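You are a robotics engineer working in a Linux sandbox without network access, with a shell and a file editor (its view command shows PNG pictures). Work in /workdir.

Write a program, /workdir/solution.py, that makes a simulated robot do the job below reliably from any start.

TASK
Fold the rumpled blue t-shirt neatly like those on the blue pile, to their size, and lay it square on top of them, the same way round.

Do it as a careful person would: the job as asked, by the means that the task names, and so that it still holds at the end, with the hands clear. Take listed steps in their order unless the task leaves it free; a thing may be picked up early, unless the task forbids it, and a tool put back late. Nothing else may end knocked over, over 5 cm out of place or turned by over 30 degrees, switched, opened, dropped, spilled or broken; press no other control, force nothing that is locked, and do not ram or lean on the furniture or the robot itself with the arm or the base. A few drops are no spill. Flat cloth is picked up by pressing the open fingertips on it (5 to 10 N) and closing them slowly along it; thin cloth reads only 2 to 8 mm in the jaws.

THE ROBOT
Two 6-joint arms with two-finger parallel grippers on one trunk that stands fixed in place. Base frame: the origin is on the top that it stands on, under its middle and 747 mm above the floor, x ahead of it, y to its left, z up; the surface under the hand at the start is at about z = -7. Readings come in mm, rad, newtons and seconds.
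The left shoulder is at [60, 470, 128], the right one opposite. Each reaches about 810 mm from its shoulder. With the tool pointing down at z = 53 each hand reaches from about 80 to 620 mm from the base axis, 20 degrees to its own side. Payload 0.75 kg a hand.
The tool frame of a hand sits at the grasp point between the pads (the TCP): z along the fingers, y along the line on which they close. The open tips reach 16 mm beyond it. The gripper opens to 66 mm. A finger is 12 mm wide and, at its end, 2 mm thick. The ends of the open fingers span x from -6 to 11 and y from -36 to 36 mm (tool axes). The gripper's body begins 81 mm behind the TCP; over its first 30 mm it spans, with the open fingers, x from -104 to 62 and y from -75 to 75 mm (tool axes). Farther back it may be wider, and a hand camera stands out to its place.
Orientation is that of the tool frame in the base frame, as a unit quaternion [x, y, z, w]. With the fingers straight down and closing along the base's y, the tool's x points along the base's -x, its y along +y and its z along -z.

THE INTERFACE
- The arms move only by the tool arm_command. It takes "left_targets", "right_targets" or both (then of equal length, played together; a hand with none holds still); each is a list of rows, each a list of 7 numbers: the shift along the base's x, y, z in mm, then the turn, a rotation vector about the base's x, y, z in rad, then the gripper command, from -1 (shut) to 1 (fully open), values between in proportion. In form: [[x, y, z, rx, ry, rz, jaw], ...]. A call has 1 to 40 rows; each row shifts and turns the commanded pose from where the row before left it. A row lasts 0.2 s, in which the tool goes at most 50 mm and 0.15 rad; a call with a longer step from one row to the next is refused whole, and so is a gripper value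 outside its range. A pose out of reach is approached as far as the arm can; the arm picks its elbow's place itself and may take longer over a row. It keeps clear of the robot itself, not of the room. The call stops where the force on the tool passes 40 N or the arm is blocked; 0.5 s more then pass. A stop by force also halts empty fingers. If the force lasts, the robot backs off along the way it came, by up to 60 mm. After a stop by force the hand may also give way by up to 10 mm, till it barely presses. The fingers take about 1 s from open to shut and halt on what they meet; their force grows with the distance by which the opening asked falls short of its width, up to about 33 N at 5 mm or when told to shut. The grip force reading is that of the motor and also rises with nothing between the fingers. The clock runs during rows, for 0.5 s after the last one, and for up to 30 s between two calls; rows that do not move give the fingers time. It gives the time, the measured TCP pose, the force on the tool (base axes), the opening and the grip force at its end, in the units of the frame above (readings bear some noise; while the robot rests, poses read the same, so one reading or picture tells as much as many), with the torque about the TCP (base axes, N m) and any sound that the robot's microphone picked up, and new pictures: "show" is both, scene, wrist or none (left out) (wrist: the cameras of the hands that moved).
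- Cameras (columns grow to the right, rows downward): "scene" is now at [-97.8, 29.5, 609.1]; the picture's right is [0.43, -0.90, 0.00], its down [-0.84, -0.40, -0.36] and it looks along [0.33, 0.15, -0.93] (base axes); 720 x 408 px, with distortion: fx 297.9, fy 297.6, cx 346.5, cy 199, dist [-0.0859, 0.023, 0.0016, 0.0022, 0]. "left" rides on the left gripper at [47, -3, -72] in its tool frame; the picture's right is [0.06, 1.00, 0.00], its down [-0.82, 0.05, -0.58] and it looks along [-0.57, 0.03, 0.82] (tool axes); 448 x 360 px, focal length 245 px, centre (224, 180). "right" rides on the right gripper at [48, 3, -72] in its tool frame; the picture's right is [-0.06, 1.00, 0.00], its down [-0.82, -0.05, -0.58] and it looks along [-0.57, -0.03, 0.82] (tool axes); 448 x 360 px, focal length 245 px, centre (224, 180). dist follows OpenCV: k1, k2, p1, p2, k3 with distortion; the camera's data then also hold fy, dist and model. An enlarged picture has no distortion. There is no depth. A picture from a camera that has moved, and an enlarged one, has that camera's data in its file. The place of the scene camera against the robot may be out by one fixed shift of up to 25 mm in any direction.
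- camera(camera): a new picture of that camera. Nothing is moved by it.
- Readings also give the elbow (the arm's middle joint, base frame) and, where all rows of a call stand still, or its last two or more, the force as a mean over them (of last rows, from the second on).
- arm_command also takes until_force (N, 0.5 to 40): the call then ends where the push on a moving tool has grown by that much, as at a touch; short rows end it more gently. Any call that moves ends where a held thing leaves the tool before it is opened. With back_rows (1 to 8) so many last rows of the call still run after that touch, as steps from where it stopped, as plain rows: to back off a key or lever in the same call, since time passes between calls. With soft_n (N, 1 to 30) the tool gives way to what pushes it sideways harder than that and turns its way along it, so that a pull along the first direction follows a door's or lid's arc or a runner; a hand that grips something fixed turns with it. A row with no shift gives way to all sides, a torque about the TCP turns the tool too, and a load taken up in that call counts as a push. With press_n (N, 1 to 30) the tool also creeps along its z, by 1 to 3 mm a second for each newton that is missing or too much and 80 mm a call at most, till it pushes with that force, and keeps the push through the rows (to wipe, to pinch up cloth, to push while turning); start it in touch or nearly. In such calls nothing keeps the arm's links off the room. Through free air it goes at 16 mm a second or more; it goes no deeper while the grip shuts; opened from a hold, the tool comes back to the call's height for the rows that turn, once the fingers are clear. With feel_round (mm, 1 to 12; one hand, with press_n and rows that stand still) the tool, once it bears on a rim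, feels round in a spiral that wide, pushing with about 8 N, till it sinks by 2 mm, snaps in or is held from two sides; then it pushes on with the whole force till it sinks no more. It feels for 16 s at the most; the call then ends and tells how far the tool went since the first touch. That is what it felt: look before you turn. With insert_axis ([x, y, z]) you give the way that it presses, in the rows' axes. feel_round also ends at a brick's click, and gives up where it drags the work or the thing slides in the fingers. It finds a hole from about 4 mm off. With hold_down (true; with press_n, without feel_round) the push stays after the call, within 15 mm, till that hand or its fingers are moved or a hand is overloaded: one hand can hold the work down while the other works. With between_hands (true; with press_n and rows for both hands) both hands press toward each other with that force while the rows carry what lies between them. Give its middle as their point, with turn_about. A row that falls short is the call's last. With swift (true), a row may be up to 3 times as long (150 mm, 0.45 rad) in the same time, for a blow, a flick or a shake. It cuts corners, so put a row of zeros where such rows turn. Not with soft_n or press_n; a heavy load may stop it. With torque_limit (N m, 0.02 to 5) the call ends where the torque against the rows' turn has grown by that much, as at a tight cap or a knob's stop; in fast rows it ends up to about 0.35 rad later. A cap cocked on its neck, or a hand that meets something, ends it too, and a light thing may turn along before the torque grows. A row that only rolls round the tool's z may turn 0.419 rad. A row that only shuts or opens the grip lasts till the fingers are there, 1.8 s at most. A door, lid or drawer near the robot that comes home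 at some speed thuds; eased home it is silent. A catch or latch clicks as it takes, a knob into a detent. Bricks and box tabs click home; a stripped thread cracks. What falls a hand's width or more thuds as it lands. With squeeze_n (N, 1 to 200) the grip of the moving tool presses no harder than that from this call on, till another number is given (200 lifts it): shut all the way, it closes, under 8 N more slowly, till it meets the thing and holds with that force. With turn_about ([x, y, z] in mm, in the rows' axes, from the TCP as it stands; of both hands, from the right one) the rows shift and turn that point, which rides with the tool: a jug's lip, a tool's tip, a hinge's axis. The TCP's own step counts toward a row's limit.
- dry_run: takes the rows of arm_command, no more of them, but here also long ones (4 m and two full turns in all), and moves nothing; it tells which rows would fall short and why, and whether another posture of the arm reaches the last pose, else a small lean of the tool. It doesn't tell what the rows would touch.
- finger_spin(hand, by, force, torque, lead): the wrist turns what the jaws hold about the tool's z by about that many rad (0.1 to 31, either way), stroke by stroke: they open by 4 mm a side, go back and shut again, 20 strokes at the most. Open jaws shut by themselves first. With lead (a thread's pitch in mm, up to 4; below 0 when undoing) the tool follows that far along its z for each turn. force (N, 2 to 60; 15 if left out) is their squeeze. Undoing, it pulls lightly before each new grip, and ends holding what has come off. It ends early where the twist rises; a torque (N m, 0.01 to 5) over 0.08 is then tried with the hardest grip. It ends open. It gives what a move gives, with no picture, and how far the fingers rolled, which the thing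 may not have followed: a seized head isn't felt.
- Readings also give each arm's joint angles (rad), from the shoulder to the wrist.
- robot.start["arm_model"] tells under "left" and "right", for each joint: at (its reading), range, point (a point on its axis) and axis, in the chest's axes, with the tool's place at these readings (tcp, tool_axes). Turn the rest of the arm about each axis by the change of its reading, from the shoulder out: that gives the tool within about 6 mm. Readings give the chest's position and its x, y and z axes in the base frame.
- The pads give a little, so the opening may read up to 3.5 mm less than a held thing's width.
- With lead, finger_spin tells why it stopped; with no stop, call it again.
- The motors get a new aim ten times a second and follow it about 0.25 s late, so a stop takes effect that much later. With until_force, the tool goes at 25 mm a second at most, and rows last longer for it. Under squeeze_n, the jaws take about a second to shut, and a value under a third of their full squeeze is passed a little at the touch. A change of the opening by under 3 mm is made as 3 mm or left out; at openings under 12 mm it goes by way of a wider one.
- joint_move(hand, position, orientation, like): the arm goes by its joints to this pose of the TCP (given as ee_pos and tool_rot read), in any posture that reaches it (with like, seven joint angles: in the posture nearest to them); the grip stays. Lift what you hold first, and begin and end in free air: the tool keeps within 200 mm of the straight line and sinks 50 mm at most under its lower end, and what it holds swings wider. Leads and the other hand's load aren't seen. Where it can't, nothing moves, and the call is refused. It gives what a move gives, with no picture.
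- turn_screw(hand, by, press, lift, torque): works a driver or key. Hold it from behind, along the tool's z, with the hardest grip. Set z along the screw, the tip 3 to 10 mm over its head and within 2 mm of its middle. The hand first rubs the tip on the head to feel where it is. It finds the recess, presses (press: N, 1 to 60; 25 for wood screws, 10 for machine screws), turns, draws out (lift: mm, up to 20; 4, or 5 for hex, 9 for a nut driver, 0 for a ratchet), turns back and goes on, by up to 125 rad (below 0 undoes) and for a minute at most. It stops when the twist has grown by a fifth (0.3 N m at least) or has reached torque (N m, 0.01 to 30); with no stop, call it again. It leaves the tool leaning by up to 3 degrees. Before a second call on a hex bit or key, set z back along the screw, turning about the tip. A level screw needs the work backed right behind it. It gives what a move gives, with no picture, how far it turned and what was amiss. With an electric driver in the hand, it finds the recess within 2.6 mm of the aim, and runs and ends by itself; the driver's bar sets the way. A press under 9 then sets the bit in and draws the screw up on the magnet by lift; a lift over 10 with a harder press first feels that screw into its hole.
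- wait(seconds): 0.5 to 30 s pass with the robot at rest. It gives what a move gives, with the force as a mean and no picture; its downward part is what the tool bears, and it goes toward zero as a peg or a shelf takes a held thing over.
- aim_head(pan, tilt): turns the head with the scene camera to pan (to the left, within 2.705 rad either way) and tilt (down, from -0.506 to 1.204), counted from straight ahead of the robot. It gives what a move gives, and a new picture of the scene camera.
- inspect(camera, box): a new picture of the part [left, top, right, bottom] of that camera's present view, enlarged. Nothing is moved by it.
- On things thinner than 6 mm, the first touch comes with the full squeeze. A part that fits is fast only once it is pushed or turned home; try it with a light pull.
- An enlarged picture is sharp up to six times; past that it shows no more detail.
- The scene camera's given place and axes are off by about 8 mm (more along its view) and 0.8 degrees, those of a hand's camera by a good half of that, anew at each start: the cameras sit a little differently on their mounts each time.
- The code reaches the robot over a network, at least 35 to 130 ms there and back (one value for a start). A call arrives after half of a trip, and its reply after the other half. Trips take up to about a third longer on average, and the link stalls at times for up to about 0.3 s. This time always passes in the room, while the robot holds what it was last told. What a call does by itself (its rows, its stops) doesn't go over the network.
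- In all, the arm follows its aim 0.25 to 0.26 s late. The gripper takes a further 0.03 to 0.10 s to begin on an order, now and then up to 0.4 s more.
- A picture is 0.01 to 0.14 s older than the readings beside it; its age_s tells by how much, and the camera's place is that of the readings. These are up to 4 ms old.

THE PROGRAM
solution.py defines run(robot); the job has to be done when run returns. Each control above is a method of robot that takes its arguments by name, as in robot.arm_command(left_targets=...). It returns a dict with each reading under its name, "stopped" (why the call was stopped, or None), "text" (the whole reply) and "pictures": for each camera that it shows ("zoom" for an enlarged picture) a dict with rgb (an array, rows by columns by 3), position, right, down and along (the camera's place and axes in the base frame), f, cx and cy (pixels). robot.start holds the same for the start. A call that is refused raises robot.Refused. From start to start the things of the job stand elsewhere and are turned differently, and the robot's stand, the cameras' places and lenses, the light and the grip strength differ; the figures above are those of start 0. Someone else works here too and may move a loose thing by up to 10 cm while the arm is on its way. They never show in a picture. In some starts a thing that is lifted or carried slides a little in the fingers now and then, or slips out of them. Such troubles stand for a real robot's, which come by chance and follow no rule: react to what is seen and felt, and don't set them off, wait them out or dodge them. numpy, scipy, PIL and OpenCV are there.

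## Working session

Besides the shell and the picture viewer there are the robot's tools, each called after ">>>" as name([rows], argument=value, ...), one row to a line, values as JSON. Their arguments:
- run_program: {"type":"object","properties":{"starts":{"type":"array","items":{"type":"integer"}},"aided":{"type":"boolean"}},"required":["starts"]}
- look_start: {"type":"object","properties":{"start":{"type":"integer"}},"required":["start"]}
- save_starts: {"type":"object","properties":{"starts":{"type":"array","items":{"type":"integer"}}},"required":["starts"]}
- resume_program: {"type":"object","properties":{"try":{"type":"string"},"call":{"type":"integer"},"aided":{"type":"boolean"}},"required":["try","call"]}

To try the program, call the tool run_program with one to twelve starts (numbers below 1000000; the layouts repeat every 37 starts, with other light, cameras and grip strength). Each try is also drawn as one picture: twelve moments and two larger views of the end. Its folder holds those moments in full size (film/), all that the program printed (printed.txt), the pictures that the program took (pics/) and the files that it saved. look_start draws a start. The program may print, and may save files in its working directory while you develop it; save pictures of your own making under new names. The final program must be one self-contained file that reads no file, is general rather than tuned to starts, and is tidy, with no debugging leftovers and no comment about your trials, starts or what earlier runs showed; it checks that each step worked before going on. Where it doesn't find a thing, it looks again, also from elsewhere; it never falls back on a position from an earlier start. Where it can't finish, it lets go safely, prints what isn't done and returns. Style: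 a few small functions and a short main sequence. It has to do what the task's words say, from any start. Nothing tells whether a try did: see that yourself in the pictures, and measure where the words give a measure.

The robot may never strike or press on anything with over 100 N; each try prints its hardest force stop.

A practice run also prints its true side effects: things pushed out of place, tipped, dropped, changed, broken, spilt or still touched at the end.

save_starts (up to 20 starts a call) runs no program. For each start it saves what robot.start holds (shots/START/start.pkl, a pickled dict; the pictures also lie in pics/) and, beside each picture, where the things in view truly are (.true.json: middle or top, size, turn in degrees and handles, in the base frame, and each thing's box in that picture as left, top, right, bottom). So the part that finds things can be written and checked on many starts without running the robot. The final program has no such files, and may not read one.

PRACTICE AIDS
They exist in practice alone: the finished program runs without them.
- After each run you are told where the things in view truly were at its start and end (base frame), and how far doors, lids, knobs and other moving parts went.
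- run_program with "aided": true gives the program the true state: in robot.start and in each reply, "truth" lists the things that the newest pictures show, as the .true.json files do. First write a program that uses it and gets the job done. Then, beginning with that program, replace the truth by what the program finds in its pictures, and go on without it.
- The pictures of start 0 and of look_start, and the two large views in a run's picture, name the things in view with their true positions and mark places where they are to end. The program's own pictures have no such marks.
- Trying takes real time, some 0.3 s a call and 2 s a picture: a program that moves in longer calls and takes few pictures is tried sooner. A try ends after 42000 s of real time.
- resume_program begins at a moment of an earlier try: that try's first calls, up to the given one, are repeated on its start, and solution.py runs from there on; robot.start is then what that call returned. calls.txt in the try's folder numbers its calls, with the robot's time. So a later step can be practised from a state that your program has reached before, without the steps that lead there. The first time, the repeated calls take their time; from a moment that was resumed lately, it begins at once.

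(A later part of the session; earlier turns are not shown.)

```bash
cd /workdir && cat src/a_vision.py src/b_rig.py
```

```text
"""Fold the rumpled t-shirt like those on the pile and lay it on top of them.

Lengths are in mm and angles in degrees. All planning is done in a work frame: the base frame,
mirrored where needed so that the pile is on the left.
"""
import cv2
import numpy as np
from scipy import ndimage
from scipy.optimize import least_squares
from scipy.spatial import cKDTree
from scipy.spatial.transform import Rotation

# The robot.
L, R = HANDS = ("left", "right")
OUT = {L: 1, R: -1}
SHOULDER = {L: np.array([60.0, 470, 128]), R: np.array([60.0, -470, 128])}
PLATE = (170, 364)  # front and inner edge of the black plates under the arms
TIP = np.array([2.5, 0, 16])  # fingertips in the tool frame
DOWN = Rotation.from_quat([0, 1, 0, 0])

# Top views are maps of the table with this cell size and extent.
CELL, ORIGIN, CELLS = 2.0, np.array([-200.0, -600.0]), (440, 600)
GRID = ORIGIN + CELL * np.stack(np.indices(CELLS), -1)


class Setback(Exception):
    """A step did not work."""


class Lost(Setback):
    """No part of the shirt is in sight and within reach."""


# ---------------------------------------------------------------- geometry

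def unit(deg):
    return np.array([np.cos(np.radians(deg)), np.sin(np.radians(deg))])


def angle(v):
    return float(np.degrees(np.arctan2(v[1], v[0])))


def wrap(deg, period=360):
    return (deg + period / 2) % period - period / 2


def length(v):
    return np.linalg.norm(v, axis=-1)


def turned(points, deg):
    return np.asarray(points) @ np.array([unit(deg), unit(deg + 90)])


def project(cam, points):
    """Pixels at which a camera sees the points."""
    d = np.asarray(points, float) - cam["position"]
    depth = np.maximum(d @ cam["along"], 1e-3)
    x, y = d @ cam["right"] / depth, d @ cam["down"] / depth
    k1, k2, p1, p2, k3 = cam["dist"]
    r2 = np.minimum(x * x + y * y, 4)
    k = 1 + k1 * r2 + k2 * r2 ** 2 + k3 * r2 ** 3
    x, y = x * k + 2 * p1 * x * y + p2 * (r2 + 2 * x * x), y * k + p1 * (r2 + 2 * y * y) + 2 * p2 * x * y
    return np.stack([cam["cx"] + cam["f"] * x, cam["cy"] + cam["fy"] * y], -1)


def on_plane(cam, pixels, z):
    """Points at height z that a camera sees at the pixels."""
    matrix = np.array([[cam["f"], 0, cam["cx"]], [0, cam["fy"], cam["cy"]], [0, 0, 1]])
    x, y = cv2.undistortPoints(pixels.reshape(-1, 1, 2), matrix, cam["dist"]).reshape(-1, 2).T
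    rays = cam["along"] + np.outer(x, cam["right"]) + np.outer(y, cam["down"])
    return (cam["position"] + rays * (z - cam["position"][2]) / rays[:, 2:])[:, :2]


def sample(cam, points):
    """Colours that a camera sees at a 2-d array of points; NaN outside its picture."""
    uv = project(cam, points).astype(np.float32)
    return cv2.remap(cam["rgb"].astype(np.float32), uv[..., 0], uv[..., 1], cv2.INTER_LINEAR,
                     borderValue=(np.nan,) * 3)


def at_height(points, z):
    points = np.asarray(points, float)
    return np.concatenate([points, np.full(points.shape[:-1] + (1,), z)], -1)


def remounted(cam, error):
    """The camera with a shift of its place and a turn about its own axes applied."""
    axes = Rotation.from_rotvec(error[3:]).as_matrix() @ [cam["right"], cam["down"], cam["along"]]
    return dict(cam, position=cam["position"] + error[:3], right=axes[0], down=axes[1], along=axes[2])


def mounting_error(cam):
    """Shift and turn of the scene camera that put the edges of the arms' plates in their places."""
    front = [([PLATE[0], s * y], [1, 0]) for s in (1, -1) for y in range(PLATE[1] + 8, PLATE[1] + 205, 6)]
    inner = [([x, s * PLATE[1]], [0, -s]) for s in (1, -1) for x in range(-126, PLATE[0] - 7, 6)]
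    points, normals = np.array(front + inner, float).transpose(1, 0, 2)
    error, scale = np.zeros(6), np.array([15, 15, 15, 0.01, 0.01, 0.01])
    for reach in (45, 12, 8):
        guess = remounted(cam, error)
        probes = at_height(points[:, None] + normals[:, None] * np.arange(-reach, reach, 0.5)[:, None], 0)
        warmth = sample(guess, probes) @ [1, 0, -0.5]
        rise = ndimage.gaussian_filter1d(np.nan_to_num(warmth), 2, axis=1, order=1)
        good = np.isfinite(warmth).all(1)
        good &= rise.max(1) > 0.3 * np.percentile(rise.max(1)[good], 70)
        pixels = project(guess, probes[np.arange(len(points)), rise.argmax(1)])[good]

        def misfit(e):
            off = (on_plane(remounted(cam, e), pixels, 0) - points[good]) * normals[good]
            return np.r_[off.sum(1), 1.5 * e / scale]
        error = least_squares(misfit, error, loss="soft_l1" if reach > 20 else "cauchy",
                              f_scale=1.5, x_scale=scale).x
    return error


# ---------------------------------------------------------------- pictures

def blueness(rgb):
    red, green, blue = np.moveaxis(cv2.GaussianBlur(np.nan_to_num(rgb), (0, 0), 0.7) + 6, -1, 0)
    return np.log((green + blue) / (2 * red))


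def blobs(mask, least):
    """Connected parts of a mask of at least so many mm2, holes filled, the largest first."""
    labels, count = ndimage.label(ndimage.binary_opening(ndimage.binary_fill_holes(mask)))
    sizes = np.bincount(labels.ravel())[1:] * CELL ** 2
    return [labels == i + 1 for i in np.argsort(-sizes) if sizes[i] >= least]


def area(mask):
    return mask.sum() * CELL ** 2


def outline(mask):
    """Points along the edge of a blob in a top view."""
    contour = max(cv2.findContours(mask.astype(np.uint8), cv2.RETR_EXTERNAL, cv2.CHAIN_APPROX_NONE)[0], key=len)
    return ORIGIN + CELL * contour[:, 0, ::-1]


def emblem(rgb, cloth):
    """Mask of the yellow print on the cloth."""
    red, green, blue = np.moveaxis(np.nan_to_num(rgb), -1, 0)
    cloth = ndimage.binary_erosion(ndimage.binary_fill_holes(ndimage.binary_dilation(cloth, iterations=6)), iterations=9)
    return ndimage.binary_opening(cloth & (red > 1.5 * blue + 10) & (green > 1.3 * blue + 10))


def printed_blob(rgb, least_blue):
    """Masks of the piece of cloth that shows the most of the yellow print, and of that print."""
    found = blobs(blueness(rgb) > least_blue, 15000) or [np.zeros(CELLS, bool)]
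    return max(((cloth, emblem(rgb, cloth)) for cloth in found), key=lambda pair: pair[1].sum())


def printed(rgb, cloth):
    """Mask of the whole print on the cloth, with the white lettering."""
    inner, blue, red = ndimage.binary_erosion(cloth, iterations=3), blueness(rgb), rgb[..., 0]
    return inner & (blue < 0.5 * np.median(blue[inner])) & (red > 1.5 * np.median(red[inner]))


def lettering(rgb, least_blue):
    """Votes for the white lettering: 1 on it, -1 on cloth and table, 0 on the dark grippers."""
    blue, rgb = blueness(rgb), np.nan_to_num(rgb)
    cloth = blue > least_blue
    bright = rgb > np.percentile(rgb[cloth][:, 2], 70)
    return np.float32(np.select([cloth, blue > -0.2], [-1, bright[..., 2]], -1 * bright[..., 0]))


def best_fit(votes, points, turns):
    """The mean vote, the place and the turn at which a figure of points fits a top view best."""
    found, size = [], int(length(points).max() / CELL) + 1
    for turn in turns:
        stencil = np.zeros((2 * size + 1, 2 * size + 1), np.float32)
        np.add.at(stencil, tuple(np.round(turned(points, turn) / CELL + size).astype(int).T), 1 / len(points))
        score = cv2.filter2D(votes, -1, stencil, borderType=cv2.BORDER_CONSTANT)
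        found.append((score.max(), *GRID.reshape(-1, 2)[score.argmax()], turn))
    return max(found)


def far_edge(rgb):
    """The table's far edge as (x at y = 0, dx/dy): the nearest line that is no longer table-coloured."""
    logs = np.log(cv2.GaussianBlur(rgb, (0, 0), 1.5) + 8)
    cloth = ndimage.binary_dilation(ndimage.binary_fill_holes(blueness(rgb) > 0.3), iterations=8)
    known = np.isfinite(logs[..., 0]) & ~cloth
    known &= (np.abs(GRID[..., 1]) < 420) & (GRID[..., 0] > 190)
    change = logs - np.median(logs[known & (GRID[..., 0] < 250)], axis=0)
    other = (change[..., 0] < -0.55) | (np.abs(change[..., 0] - change[..., 2]) > 0.3) | (change[..., 1] < -0.55)
    x, y = GRID[known].T
    found = []
    for slope in np.arange(-0.2, 0.2, 0.01):
        rows = ((x - slope * y) / 4).astype(int)
        share = np.bincount(rows, other[known]) / (np.bincount(rows) + 20)
        first = np.argmax(share > 0.2) if share.max() > 0.2 else len(share) - 3
        found.append((first + share[first + 1] - share[first - 2], 4.0 * first, slope))
    return max(found)[1:]


def corners(mask, radius=45):
    """Tips of a blob as (point, outward direction), the sharpest first."""
    edge, inside = outline(mask), GRID[mask]
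    near = cKDTree(inside).query_ball_point(edge, radius)
    found = []
    for i in np.argsort([len(n) for n in near]):
        if len(near[i]) * CELL ** 2 < 0.42 * np.pi * radius ** 2 and all(length(edge[i] - p) > radius for p, _ in found):
            found.append((edge[i], angle(edge[i] - inside[near[i]].mean(0))))
    return found


# ---------------------------------------------------------------- the robot

# Balls (x, y, z from the fingertips in tool axes; radius) that enclose the body of a gripper.
BODY = np.array([[-87, 0, -126, 35], [0, 45, -116, 32], [0, -45, -116, 32], [45, 0, -96, 22],
                 [0, 28, -62, 19], [0, -28, -62, 19], [0, 0, -166, 40], [0, 0, -216, 40]], float)
POLE = np.array([-0.27, 0, 0.96])  # the head's pole leans back from the origin

# Kinds of pinch: for each try the opening, the lean, the added depth and the least gap that the cloth has to leave.
INSIDE = (47, 0, 0, 2.95), (56, 8, 4, 2.95), (56, -8, 18, 0.15), (56, 0, 32, 0.15)
EDGE = (40, 3, 0, 0.15), (48, 12, 8, 0.15), (48, 2, 26, 0.15), (56, 9, 34, 0.15)
ALL_LAYERS = (66, 7, 0, 4.8), (66, 7, 15, 4.8), (66, 7, 26, 4.8)


def bearing(hand, point):
    """The direction of a point from the hand's shoulder."""
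    return angle(point[:2] - SHOULDER[hand][:2])


def off_column(points, top):
    return length(np.maximum(points - top, [-np.inf, -np.inf, 0]))


def off_pole(points):
    """Distance from the head's pole and from the turret at its foot."""
    return np.minimum(length(points - (points @ POLE)[..., None] * POLE) - 48, off_column(points, [0, 0, 60]) - 58)


def off_plates(point):
    """Distance of a place on the table from the plates, which the arms keep their fingers away from."""
    return length(np.maximum([point[0] - PLATE[0], PLATE[1] - abs(point[1])], 0))


def arm_faults(hand, tip, heading, turns, longest):
    """By how much an arm would pass each of its limits, for several orientations of its hand."""
    across, along = turns.apply([0, 1, 0]), turns.apply([0, 0, 1])
    wrist = tip - SHOULDER[hand] + BODY[-1, 2] * along
    reach, out, ahead = length(wrist), length(wrist[:, :2]), bearing(hand, tip)
    slope = np.arctan2(out, wrist[:, 2]) + np.arccos(np.clip(reach / 600 - 6 / reach, -1, 1))
    forearm = np.c_[wrist[:, :2] * (np.sin(slope) / out)[:, None], np.cos(slope)]
    bend, hinge = np.arccos(np.clip((forearm * along).sum(1), -1, 1)), np.cross(forearm, along)
    twist = np.degrees(np.arctan2((np.cross(hinge, across) * along).sum(1), (hinge * across).sum(1)))
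    twist = wrap(ahead - heading) + wrap(twist - ahead + heading)
    clearance = off_pole((SHOULDER[hand] + wrist)[:, None] - forearm[:, None] * np.c_[0:180:30]).min(1)
    return [reach - longest, 100 - wrist[:, :2] @ unit(ahead), 200 * (bend - 2.1), 400 * (0.3 - bend),
            400 * (along[:, 2] - forearm[:, 2] + 0.34 - 0.8 * bend), np.abs(twist) - 170, 38 - clearance]


class Rig:
    """The robot and what it knows of the room, in the work frame."""

    def __init__(self, robot):
        self.robot, self.now = robot, dict(robot.start)
        self.mirror = np.ones(3)
        self.opening, self.pitch = {L: 40, R: 40}, {L: 0, R: 0}
        self.leeway = 0  # how far a hand that pulls may be from where it is told to be
        self.error = np.zeros(6)
        self.blue = 0.33
        self.table, self.edge, self.pile = -4.0, (1000.0, 0.0), None
        self.pan, self.scene = None, None

    def name(self, hand):
        return hand if self.mirror[1] > 0 else HANDS[hand == L]

    def read(self, hand, what):
        return np.array(self.now[f"{self.name(hand)}_{what}"], float)

    def rot(self, hand):
        return Rotation.from_quat(self.read(hand, "tool_rot") * np.r_[self.mirror * self.mirror[1], 1])

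    def tip(self, hand):
        return self.read(hand, "ee_pos") * self.mirror + self.rot(hand).apply(TIP)

    def heading(self, hand):
        return wrap(angle(self.rot(hand).apply([0, 1, 0])) - 90)

    def span(self):
        return length(self.tip(L) - self.tip(R))

    def holds(self, hand):
        return 0.15 < self.read(hand, "finger_gap") < 25

    def room(self, point):
        """Distance of a point from the table's far edge."""
        point = np.asarray(point)
        return self.edge[0] + self.edge[1] * point[..., 1] - point[..., 0]

    def away(self):
        """The direction for laying out: square to the far edge where that is near."""
        return -angle([1, self.edge[1]]) * np.clip((560 - self.edge[0]) / 80, 0, 1)

    # -- looking

    def camera(self, picture):
        cam = {k: np.asarray(picture[k], float) for k in ("position", "right", "down", "along", "f", "cx", "cy")}
        dist = picture.get("dist")
        cam.update(rgb=picture["rgb"], fy=picture.get("fy", cam["f"]),
                   dist=np.zeros(5) if dist is None else np.array(dist, float))
        cam = remounted(cam, self.error)
        return dict(cam, **{k: cam[k] * self.mirror for k in ("position", "right", "down", "along")})

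    def aim(self, pan):
        self.now.update(self.robot.aim_head(pan=pan, tilt=1.15))
        self.pan, self.scene = pan, self.now["pictures"]["scene"]
        return self.camera(self.scene)

    def look(self, points):
        """An enlarged picture of the scene camera that takes in the points."""
        if self.pan:
            self.aim(0.0)
        pixels = project(self.camera(self.scene), points).reshape(-1, 2)
        size = self.scene["rgb"].shape[1::-1]
        box = [*np.maximum(pixels.min(0), 0), *np.minimum(pixels.max(0), size)]
        return self.camera(self.robot.inspect(camera="scene", box=[int(v) for v in box])["pictures"]["zoom"])

    def search(self, first):
        """Pictures to search in turn: the given one, then new ones with the head turned to either side."""
        yield first
        yield from map(self.aim, (0.5, -0.5))

    # -- planning

    def options(self, hand, tip, heading, roll=0, pitch=0, strict=False):
        """Orientations of a hand, their costs and the places of the gripper's balls, the best first.

        The hand closes across its heading, pitches along it and rolls about it (fingers to its left).
        """
        pitches, rolls = (a.ravel() for a in np.meshgrid(np.r_[-72:91:3], roll if strict else np.r_[-70:71:5]))
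        turns = Rotation.from_euler("ZXY", np.c_[np.full(len(rolls), heading), rolls, -pitches], degrees=True) * DOWN
        tip = np.asarray(tip, float)
        balls = tip + np.einsum("nij,kj->nki", turns.as_matrix(), BODY[:, :3])
        gaps = [balls[..., 2] - 5, off_pole(balls) - self.leeway, off_column(balls, SHOULDER[hand]) - 100]
        if self.edge[0] > 540:
            gaps.append(self.room(balls) - 10)
        if self.pile is not None:
            gaps.append(np.hypot(self.pile.distance(balls[..., :2]), np.maximum(balls[..., 2] - self.pile.top, 0)) - 8)
        faults = [(BODY[:, 3] - gap).max(1) for gap in gaps] + arm_faults(hand, tip, heading, turns, 585 - 0.07 * tip[2])
        fault = np.max(faults, axis=0).clip(max(26 - off_pole(tip), 0))
        costs = ((pitches - pitch - self.pitch[hand]) ** 2 + 3 * (rolls - roll) ** 2) / 40 + 30 * fault
        best = np.argsort(costs)[:150]
        return turns[best], costs[best], balls[best]

    def poses(self, stage):
        """The poses for a stage, which gives a place and a heading for each hand, with the hands apart."""
        turns, costs, balls = zip(*[self.options(h, *goal) for h, goal in stage.items()])
        best = [0] * len(stage)
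        if len(stage) == 2 and length(balls[0][0, 0] - balls[1][0, 0]) < 400:
            gaps = length(balls[0][:, None, :, None] - balls[1][None, :, None]) - BODY[:, 3] - BODY[:, 3:]
            total = costs[0][:, None] + costs[1] + 30 * np.maximum(20 - gaps.min((2, 3)), 0)
            best = np.unravel_index(total.argmin(), total.shape)
        return {h: (np.asarray(stage[h][0], float), t[int(i)]) for h, t, i in zip(stage, turns, best)}

    def stance(self, hand, point, headings):
        """The heading nearest to one of the given ones in which a hand can pinch at a point."""
        found = []
        for off in range(-90, 90, 10):
            for heading in np.add(headings, off):
                twist = abs(wrap(heading - bearing(hand, point)))
                cost = self.options(hand, [*point, self.table], heading, strict=True)[1][0]
                found.append((0.4 * cost + abs(off) + 0.1 * twist + 5 * max(twist - 140, 0), wrap(heading)))
        cost, heading = min(found)
        if cost > 250 or off_plates(point) < 22:
            raise Setback("a place to be pinched is out of reach")
        return heading

    # -- moving

    def play(self, rows, **options):
        jaws = {h: float(np.clip(self.opening[h] / 33 - 1, -1, 1)) for h in rows}
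        flip = np.r_[self.mirror, self.mirror * self.mirror[1]]
        targets = {f"{self.name(h)}_targets": [[*map(float, flip * r), jaws[h]] for r in rows[h]] for h in rows}
        self.now.update(self.robot.arm_command(**targets, **options))

    def follow(self, poses, step=45, again=True):
        """Take the fingertips along straight lines through the poses, leaving out one that is beyond reach."""
        state = {h: (self.tip(h), self.rot(h)) for h in poses[0]}
        held = [h for h in state if self.opening[h] == 0 and self.holds(h)]
        rows = {h: [] for h in state}
        for pose in poses:
            legs = {h: (p - state[h][0], (r * state[h][1].inv()).as_rotvec()) for h, (p, r) in pose.items()}
            count = int(max(max(length(v) / step, length(w) / 0.14) for v, w in legs.values())) + 1
            for h, (shift, turn) in legs.items():
                for _ in range(count):
                    p, r = state[h]
                    state[h] = p + shift / count, Rotation.from_rotvec(turn / count) * r
                    rows[h].append([*(shift / count + r.apply(TIP) - state[h][1].apply(TIP)), *(turn / count)])
        for i in range(0, len(rows[h]), 40):
            self.play({h: r[i:i + 40] for h, r in rows.items()})
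            if not all(self.holds(h) for h in held) or held and "left the tool" in str(self.now["stopped"]):
                raise Setback("the shirt slipped out of the fingers")
            if self.now["stopped"]:
                break
        off = [max(length(self.tip(h) - pose[h][0]) for h in pose) for pose in poses]
        if off[-1] > 50:
            if not again:
                raise Setback("an arm did not get to its place")
            self.follow(poses[min(np.argmin(off) + 1, len(poses) - 1):], step, len(poses) > 1 and not self.now["stopped"])

    def move(self, *stages, **options):
        """Go through the stages, planning the hands' poses along the longer legs as well."""
        def unwound(hand, place, heading, *_):
            return np.array([*place, bearing(hand, place) + wrap(heading - bearing(hand, place))])
        last, way = {h: unwound(h, self.tip(h), self.heading(h)) for h in stages[0]}, []
        for stage in stages:
            goals = {h: unwound(h, *goal) for h, goal in stage.items()}
            count = int(max(length((goals[h] - last[h]) / [170, 170, 170, 150]) for h in goals)) + 1
            for part in np.arange(1, count) / count:
                between = {h: last[h] + part * (goals[h] - last[h]) for h in goals}
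                way.append({h: (v[:3], v[3], *stage[h][2:4]) for h, v in between.items()})
            way.append(stage)
            last = goals
        self.follow([self.poses(stage) for stage in way], **options)

    def settle(self, stage):
        """Go to a stage, and make up for what the soft joints fall short by."""
        poses = self.poses(stage)
        for _ in range(3):
            self.follow([poses], 15)
            if all(length((self.tip(h) - place)[:2]) < 6 for h, (place, _) in poses.items()):
                break

    def shift(self, shifts, **options):
        self.follow([{h: (self.tip(h) + v, self.rot(h)) for h, v in shifts.items()}], **options)

    def grip(self, hands, opening, rows=1, **options):
        self.opening.update(dict.fromkeys(hands, opening))
        self.play({h: np.zeros((rows, 6)) for h in hands}, **options)

    def press(self, places, opening, force, level):
        """Set the fingertips down at a point, with a heading and a roll for each hand; gives the height they reach."""
        def above(z):
            return {h: ([*point, level + z], heading, roll, 0, True) for h, (point, heading, roll) in places.items()}
        self.opening.update(dict.fromkeys(places, opening))
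        if any(length(self.tip(h) - goal[0]) > 60 for h, goal in above(45).items()):
            self.move(above(110), above(45))
        self.settle(above(10))
        return self.touch(places, opening, force)

    def touch(self, hands, opening, force):
        """Sink till the fingertips press on something."""
        still = 0
        for _ in range(12):
            before = np.array([self.tip(h)[2] for h in hands])
            self.grip(hands, opening, 5, press_n=force, insert_axis=[0, 0, -1])
            heights = np.array([self.tip(h)[2] for h in hands])
            still = still + 1 if max(before - heights) < 3 else 0
            if still > 1 or all(self.read(h, "force")[2] > force + (0 if still else 6) for h in hands):
                return heights.min()
        raise Setback("the fingers found no surface")

    def pinch(self, places, kind, level=None):
        """Pinch up the cloth at a point, with a heading and an inward direction for each hand.

        The fingers lean inward, so that both of them touch at an edge. Near its shoulder an arm is asked for
        less force, as the joints' friction adds more there. Gives the points and headings that held.
        """
        grips, empty = {}, places
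        for opening, lean, deeper, least in kind:
            grips.update({h: (p + deeper * unit(inward), heading) for h, (p, heading, inward) in empty.items()})
            leaning = {h: (*grips[h], lean * unit(inward - heading)[1]) for h, (_, heading, inward) in empty.items()}
            force = np.interp(np.mean([length(grips[h][0] - SHOULDER[h][:2]) for h in empty]), [220, 300], [4, 8])
            height = self.press(leaning, opening, float(force), self.table if level is None else level)
            self.grip(empty, 0)
            empty = {h: places[h] for h in places if not least < self.read(h, "finger_gap") < 25}
            if not empty:
                self.table += np.clip(height - 1 - self.table, -8, 4) / 2 * (level is None)
                self.shift(dict.fromkeys(places, [0, 0, 35]))
                return grips
            self.opening.update(dict.fromkeys(empty, 14))
            self.shift(dict.fromkeys(empty, [0, 0, 75]))
        raise Setback("the fingers did not catch the cloth")

    def release(self, hands, brush=None, opening=26):
        """Let go and back off along the fingers, after brushing the pinched cloth over by a shift for each hand."""
        self.grip(hands, opening)
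        if brush:
            self.shift(brush, step=15)
        self.move({h: (self.tip(h) + [0, 0, 50] - self.rot(h).apply([0, 0, 45]), self.heading(h)) for h in hands}, step=30)
        self.pitch, self.leeway = {L: 0, R: 0}, 0

    def park(self, hands=HANDS):
        """Move up and out of the camera's way."""
        self.move({h: (np.maximum(self.tip(h), [-np.inf, -np.inf, 150]), self.heading(h)) for h in hands},
                  {h: ([300, 480 * OUT[h], 240], -45 * OUT[h]) for h in hands})

    def clear(self):
        """Set down what is held, over the table and away from the pile, and take the hands out of the way."""
        held = [h for h in HANDS if self.opening[h] == 0 and self.holds(h)]
        if any(self.tip(h)[2] > 110 for h in held):
            for z in (300, 50):
                self.move({h: ([min(self.edge[0] - 140, 220), 60 * OUT[h] - 70, z], self.heading(h)) for h in held})
        if held or min(self.tip(h)[1] * OUT[h] for h in HANDS) < 450:
            self.release(HANDS, opening=40)
            self.park()
```

```bash
cd /workdir && cat src/c_survey.py src/c_z_pattern.py src/d_unfold.py
```

```text
# ---------------------------------------------------------------- finding things

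LETTERS = np.array([-77, 0])  # the lettering's place on a folded shirt, from its middle toward its collar


class Pile:
    """The pile of folded shirts: middle, size, height and the direction of the collars."""

    def __init__(self, rig, top):
        for cam in rig.search(rig.look(at_height([[x, y] for x in (-120, rig.edge[0]) for y in (0, 460)], top / 2))):
            views = [sample(cam, at_height(GRID, z)) for z in (rig.table + 5, top)]
            (self.shadow, _), (upper, spot) = [printed_blob(view, rig.blue) for view in views]
            if area(spot) > 1200:
                break
        else:
            raise Setback("the pile is not in sight")
        middle, size, turn = cv2.minAreaRect(outline(self.shadow & upper).astype(np.float32))
        turn += 90 * (size[0] < size[1])
        self.middle, self.width, self.length, self.top = np.array(middle), min(size) + 12, max(size) + 16, top
        self.collar = wrap(turn + 180 * ((GRID[spot].mean(0) - middle) @ unit(turn) > 0))
        self.side = cv2.boxPoints((middle, (self.length, self.width), turn))[:, 1].min()
        white = self.local(GRID[lettering(views[1], rig.blue) > 0]) - LETTERS
        self.letters, self.emblem = white[(np.abs(white) < [24, 62]).all(1)], GRID[spot]
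        self.bounds = ndimage.binary_dilation(upper, iterations=6) | (self.distance(GRID) < 22)

    def local(self, points):
        return turned(points - self.middle, -self.collar)

    def distance(self, points):
        return length(np.maximum(np.abs(self.local(points)) - [self.length / 2, self.width / 2], 0))

    def view(self, rig, thick):
        """Top view of what lies so thick on the pile."""
        z = self.top + thick
        return sample(rig.look(at_height(self.middle + 190 * unit(np.r_[0:360:45]).T, z)), at_height(GRID, z))

    def covered(self, rig):
        """Whether something lies on the pile."""
        offset = self.offset(rig, self.view(rig, 0))
        return offset is None or length(offset) > 5

    def offset(self, rig, view):
        """How the lettering in a view lies against that of the pile: toward the collar, across, and turned."""
        votes = cv2.GaussianBlur(lettering(view, rig.blue), (0, 0), 1) - (self.distance(GRID) > 30)
        match, *place, turn = best_fit(votes, self.letters, self.collar + np.r_[-30:31:2])
        return np.r_[self.local(place) - LETTERS, turn - self.collar] if match > 0.15 else None

    def top_shirt(self, rig):
        """How the shirt on the pile lies: the shifts of its fold and of its collar, and what is wrong with it."""
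        view = self.view(rig, 20)
        cloth, offset = (blueness(view) > rig.blue) & (self.distance(GRID) < 90), self.offset(rig, view)
        spot = emblem(view, cloth | (length(GRID - self.middle) < 80))
        if offset is None or spot.sum() < 0.3 * len(self.emblem):
            return np.zeros((2, 2)), ["does not show its print"]
        shift = turned(GRID[spot].mean(0) - self.emblem.mean(0), -self.collar)
        slant = 0.5 * (shift[1] - offset[1] + offset[2])
        ends = np.array([offset[:2] - [0, 0.3 * slant], shift + [0, slant]]) - [5, 1]
        faults = {"is creased": spot.sum() < 0.8 * len(self.emblem), "sticks out": blobs(cloth & ~self.bounds, 200),
                  "is turned": abs(slant) > 8, "is off the pile": (np.abs(ends) > [19, 16]).any()}
        return ends, [fault for fault, found in faults.items() if found]


def shirt_view(rig, thick=4):
    """Top view of the work area and the mask of the loose shirt in it."""
    window = [[x, y] for x in (-90, min(rig.edge[0] + 20, 520)) for y in (-440, 260)]
    for cam in rig.search(rig.look(at_height(window, 0))):
        view = sample(cam, at_height(GRID, rig.table + 4))
        cloth = np.minimum(blueness(view), blueness(sample(cam, at_height(GRID, rig.table + thick)))) > rig.blue
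        found = blobs(cloth & ~ndimage.binary_dilation(rig.pile.shadow, iterations=3), 4000)
        if found:
            return view, found[0]
    raise Lost("the shirt is not in sight")


def survey(rig):
    """Calibrate the camera, choose the work frame, and find the table and the pile."""
    rig.park()
    rig.mirror[1], rig.error = 1, np.zeros(6)
    rig.error = mounting_error(rig.aim(0.0))
    for cam in rig.search(rig.camera(rig.scene)):
        view = sample(cam, at_height(GRID, rig.table))
        rig.blue = 0.55 * np.median(np.r_[blueness(view)[blueness(view) > 0.33], 0.6])
        _, spot = printed_blob(view, rig.blue)
        if spot.any():
            break
    else:
        raise Setback("the pile is not in sight")
    rig.mirror[1] = np.sign(GRID[spot][:, 1].mean())
    rig.edge = far_edge(sample(rig.camera(rig.scene), at_height(GRID, rig.table)))
    pile = Pile(rig, rig.table + 60)
    top = rig.press({L: (pile.middle, bearing(L, pile.middle), 0)}, 20, 3, pile.top + 6)
    rig.park([L])
    rig.pile = Pile(rig, top)


# A flat shirt: u across from its middle, v up from its hem. Its sides are folded in along u = +-FOLD.
HEM, CUFF, SLEEVE, FOLD, NECK = np.array([[152, 0], [205, 246], [253, 327], [85, 416], [54, 432]], float)
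HALF = np.array([HEM, [162, 259], CUFF, SLEEVE, [150, 384], FOLD, NECK, [25, 424]])
WAIST, SEAM = np.array([[99, 20], [115, 379]], float)  # where the fold line is pinched
PATTERN = np.r_[HALF, HALF[::-1] * [-1, 1]]
RIM = np.concatenate([np.linspace(a, b, int(length(b - a) / 5), endpoint=False)
                      for a, b in zip(PATTERN, np.roll(PATTERN, -1, 0))])


class Shirt:
    """The flat pattern, matched to the part of the shirt that lies on the table in front of the hands."""

    def __init__(self, view, mask, flat, turns):
        self.flat, self.face_up = flat, area(printed(view, mask)) > 100
        self.area = area(mask & flat)
        self.depth = CELL * (ndimage.distance_transform_edt(mask) - ndimage.distance_transform_edt(~mask))
        votes = cv2.resize(np.float32(flat * (2.0 * mask - 1)), None, fx=0.25, fy=0.25, interpolation=cv2.INTER_AREA)
        cell, middle, found = 4 * CELL, np.array([0, 220]), []
        for turn in turns:
            shape = turned(PATTERN - middle, turn)[:, ::-1] / cell + 40
            stencil = cv2.fillPoly(np.zeros((81, 81), np.float32), [np.int32(shape * 8)], 1, shift=3)
            score = cv2.filter2D(votes, -1, stencil, borderType=cv2.BORDER_CONSTANT)
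            best = ORIGIN + cell * (np.array(np.unravel_index(score.argmax(), score.shape)) + 0.4)
            found.append((score.max() / votes.clip(0).sum(), *(best - turned(middle, turn)), turn))
        self.match, *pose = max(found)
        self.pose, self.misfit = self.refine(np.array(pose), np.ones(len(RIM)))

    def refine(self, start, weights):
        """The pose that best lays the weighted rim on the outline, and how far off it still is."""
        def read(field, pose):
            cells = (pose[:2] + turned(RIM, pose[2]) - ORIGIN) / CELL
            return ndimage.map_coordinates(field, cells.T, order=1, output=float)
        weights = weights * read(self.flat, start)
        pose = least_squares(lambda p: np.r_[weights * read(self.depth, p), 0.1 * (p - start)], start,
                             loss="soft_l1", f_scale=3).x
        return pose, np.abs(read(self.depth, pose)) @ weights / max(weights.sum(), 1e-6)

    def find(self, point):
        """Where a point of the pattern lies, how the cloth is turned there, and the misfit around it."""
        pose, misfit = self.refine(self.pose, np.exp(-(length(RIM - point) / 130) ** 2))
        return pose[:2] + turned(point, pose[2]), pose[2], misfit

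    def spot(self, place):
        """The point of the pattern that lies at a place."""
        return turned(place - self.pose[:2], -self.pose[2])


# ---------------------------------------------------------------- opening the shirt out

STEPS = 12  # the most times that the shirt is laid out in one attempt
NEAT = 0.93  # the share of a neatly laid shirt that matches the pattern
DIAGONAL = length(HEM - SLEEVE * [-1, 1]) - 40  # between grips at a corner of the hem and the opposite sleeve

# Pairs of points for the left and the right hand. Laying the shirt out by the second pair bares the first.
HOLDS = [(WAIST, SEAM), (HEM, SEAM)]

# Ways in which the shirt hangs: the x at which each hand begins to lay it down, and how deep it hangs there.
# Held across its middle it hangs doubled, and held by a side it lands with that side folded in.
DOUBLED, CORNERED, CREASED = ((70, 50), (255, 255)), ((40, -40), (275, 305)), ((70, -40), (235, 305))


def nip(rig, hand, tip, outward):
    """The place for a pinch that takes an edge or corner, with one finger outside it.

    The left hand has only one way round, from which it turns along with the shirt and twists no corner.
    """
    point = tip - 4 * unit(outward)
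    return point, rig.stance(hand, point, [outward + 90] if hand == L else [outward + 90, outward - 90]), outward + 180


def take_tip(rig, hand, toward=None):
    """Pinch the shirt's sharpest tip, or the one that lies farthest in a direction."""
    _, mask = shirt_view(rig)
    tips = corners(mask, 45 if toward is None else 25)
    if toward is not None:
        edge = outline(mask)
        ahead = edge @ unit(toward)
        tips.sort(key=lambda c: -c[0] @ unit(toward))
        tips.insert(sum(p @ unit(toward) > ahead.max() - 35 for p, _ in tips), (edge[ahead.argmax()], toward))
    for tip, outward in tips:
        try:
            place = nip(rig, hand, tip, outward)
        except Setback:
            continue
        if rig.room(tip) > 20 and length(GRID[rig.pile.shadow] - tip).min() > 30:
            return rig.pinch({hand: place}, EDGE)
    raise Lost("no tip of the shirt is within reach")


def trail(rig, hand):
    """Let the shirt hang from one hand, lay its lowest point down and take that with the other hand.

    Gives the length of cloth between the hands.
    """
    other, here = HANDS[hand == L], rig.tip(hand)
    if hand == R:
        start, way = [np.clip(rig.edge[0] - 160, 170, 240), min(rig.pile.side - 70, 60)], -90
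    else:
        start, way = [min(rig.edge[0] - 200, 170), -90], np.interp(rig.pile.side, [60, 200], [15, 55])

    def stage(gone, z):
        return {hand: ([*(start + gone * unit(way)), z], -72 * OUT[hand])}
    rig.release([other])
    rig.park([other])
    rig.move({hand: ([(here[0] + 220) / 2, min(here[1], 20), max(here[2], 250)], rig.heading(hand))},
             stage(80, 450), stage(0, 520))
    rig.grip([hand], 0, 4)
    if hand == R:
        rig.move(stage(0, 470), stage(140, 350), stage(270, 230), {R: ([240, start[1] - 480, 25], 90)}, step=32)
        take_tip(rig, L, way + 180)
        return rig.span() + 20
    for short in (0, 140):
        rig.move(stage(0, 470 - short), stage(140, 350 - short), stage(190, 300 - short), step=32)
        if min((GRID[shirt_view(rig)[1]] - start) @ unit(way)) < 75:
            break
    take_tip(rig, R, way + 180)
    return DIAGONAL - short


def lay_out(rig, span, hang):
    """Hang the shirt from both hands and lay it out away from the robot, along the table's far edge."""
    firsts, depths = hang
    away = rig.away()
    y = turned(rig.pile.middle, -away)[1] - rig.pile.width / 2
    y = min(y + 45, 180) if hang == DOUBLED else min(y - 75, 60)
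    last = min(rig.edge[0] - 16, 430 if hang == DOUBLED else 378 + 0.3 * y)
    wound = 115 * (hang == CORNERED)  # the left hand turns along with the corner that it holds

    def stage(xs, z, lean=0):
        left, right = turned(np.c_[xs, [y, y - span]], away)
        out = right - SHOULDER[R][:2]
        push = out * max(115 / length(out) - 1, 0)
        high = max(rig.table + z, rig.pile.top + 50 - 4 * rig.pile.distance(left + push))
        return {L: ([*(left + push), high], away - 90 + wound, 0 if wound else -lean),
                R: ([*(right + push), rig.table + z], away + 90, lean)}

    def ahead(z, first, depth):
        wiped = np.clip(last - 1.1 * (depth - 23), first + 35, first + 75)
        return np.interp(z, [max(depth - 15 - (last - wiped) / 1.1, 8), depth - 15, depth + 15], [last, wiped, first])

    def laying(z):
        return stage([ahead(z, *side) for side in zip(firsts, depths)], z, 30 * max(1 - z / 280, 0))
    rig.move({h: (np.maximum(rig.tip(h), [130, -np.inf, 170]), rig.heading(h)) for h in HANDS},
             stage([200, 200], min(depths[1] + 60, 420)), laying(min(depths[1] + 50, 420)), step=38)
    rig.move(laying(depths[1] + 20), step=8)
    rig.move(*map(laying, np.linspace(depths[1] - 15, 8, 8)), step=32)


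def laid_shirt(rig, hang):
    """The shirt as it lies in front of the hands that have laid it out."""
    view, mask = shirt_view(rig)
    ahead = (GRID - rig.tip(R)[:2]) @ unit(rig.away())
    return Shirt(view, mask, (ahead < -50) & ~rig.pile.shadow & np.isfinite(view[..., 0]),
                 range(0, 360, 3) if hang == DOUBLED else range(150, 220, 3))


def grip_at(rig, shirt, hand, point):
    """The place for a pinch at a point of the pattern, which has to lie flat and bare."""
    place, turn, misfit = shirt.find(point)
    while off_plates(place - [20, 0]) < 26:
        place = place + [0, 2]
    if misfit > 9 or place[0] > rig.tip(hand)[0] - 90:
        raise Setback("the shirt does not lie open")
    return place, rig.stance(hand, place, [turn + 90 * OUT[hand]]), turn + angle([0.3 * point[0], 220] - point)


def next_hold(rig, shirt, least_match):
    """The best pair of points to hold next, and the pinches that it takes; None if there is none."""
    if shirt.match < least_match or shirt.area < 45000 or abs(wrap(shirt.pose[2])) < 100:
        return None
    for pair in [np.multiply(pair, [side, 1]) for pair in HOLDS for side in (1, -1)]:
        kept = pair[0, 1] == HEM[1]
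        if kept and length(shirt.spot(rig.tip(L)[:2]) - pair[0]) > 80:
            continue
        try:
            return pair, {h: grip_at(rig, shirt, h, p) for h, p in zip(HANDS, pair) if h == R or not kept}
        except Setback:
            continue
    return None


def take_any(rig):
    """Pinch the shirt by a tip, or from above where it lies on the pile; gives the hand that holds it."""
    rig.clear()
    for hand in (R, L):
        try:
            take_tip(rig, hand)
            return hand
        except Lost:
            continue
    if not rig.pile.covered(rig):
        raise Lost("the shirt is not in sight or out of reach")
    place = rig.pile.middle + 70 * unit(rig.pile.collar)
    rig.pinch({L: (place, bearing(L, place), 0)}, INSIDE, rig.pile.top + 30)
    return L


def pick_up(rig):
    """Get hold of a tip of the shirt with the right hand, wherever it is."""
    hand = next((h for h in (R, L) if rig.opening[h] == 0 and rig.holds(h)), None) or take_any(rig)
    if rig.pile.distance(rig.tip(hand)[:2]) < 60:
        rig.release([HANDS[hand == L]])
        rig.move({hand: ([max(rig.tip(hand)[0], 170), min(rig.tip(hand)[1], 200), 420], rig.heading(hand))})
    if hand == L:
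        trail(rig, L)


def change_hold(rig, shirt, changes):
    """Take the tip that points at the robot: a sleeve with the right hand, a corner of the hem with the left.

    Of two corners, the one is preferred from which the shirt will hang without a twist. The other hand then
    takes the lowest point, unless it has that already. Gives the length of cloth between the hands.
    """
    _, mask = shirt_view(rig)
    stuck, turn = changes[-2:] == [L, L], shirt.pose[2] % 360
    if shirt.match > 0.85 and shirt.area > 45000 and 193 < turn < 222 and changes[-1:] != [R]:
        changes.append(R)
        rig.release([R])
        take_tip(rig, R, turn + 20)
        return DIAGONAL
    known = shirt.match > 0.85 and shirt.area > 60000 and 165 < turn < 285
    toward = turn - 45 if known else 210 if stuck else 170
    tip = max((p for p, _ in corners(mask, 35)), key=lambda p: p @ unit(toward), default=ORIGIN)
    sleeve = any(30 < length(p - tip) < 105 for p, _ in corners(mask, 30))
    changes.append(R if (stuck or sleeve) and not known else L)
    rig.shift({L: [0, -45, 0]}, step=15)
    rig.release(changes[-1:])
    take_tip(rig, changes[-1], toward)
    return trail(rig, changes[-1])


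def open_out(rig):
    """From any state, try to lay the shirt out face down with its far side folded in."""
    pick_up(rig)
    span, hang, face_down, changes, turns = trail(rig, R), DOUBLED, False, [], 0
    for _ in range(STEPS):
        lay_out(rig, span, hang)
        shirt = laid_shirt(rig, hang)
        if face_down and shirt.match > NEAT:
            rig.release(HANDS)
            return rig.park()
        hold = next_hold(rig, shirt, 0.85 + 0.02 * turns)
        if hold is None:
            span, hang, face_down, turns = change_hold(rig, shirt, changes), DOUBLED, False, 0
        else:
            pair, places = hold
            rig.release(places)
            grips = rig.pinch(places, INSIDE)
            span = length(pair[0] - pair[1]) - sum(length(shirt.find(pair[int(h == R)])[0] - grips[h][0]) for h in grips)
            span, hang = (span + 6, CREASED) if L in places else (span - 15, CORNERED)
            face_down, changes, turns = hang == CREASED and shirt.face_up, [], turns + (hang == CREASED)
    raise Setback("the shirt does not lie open")
```

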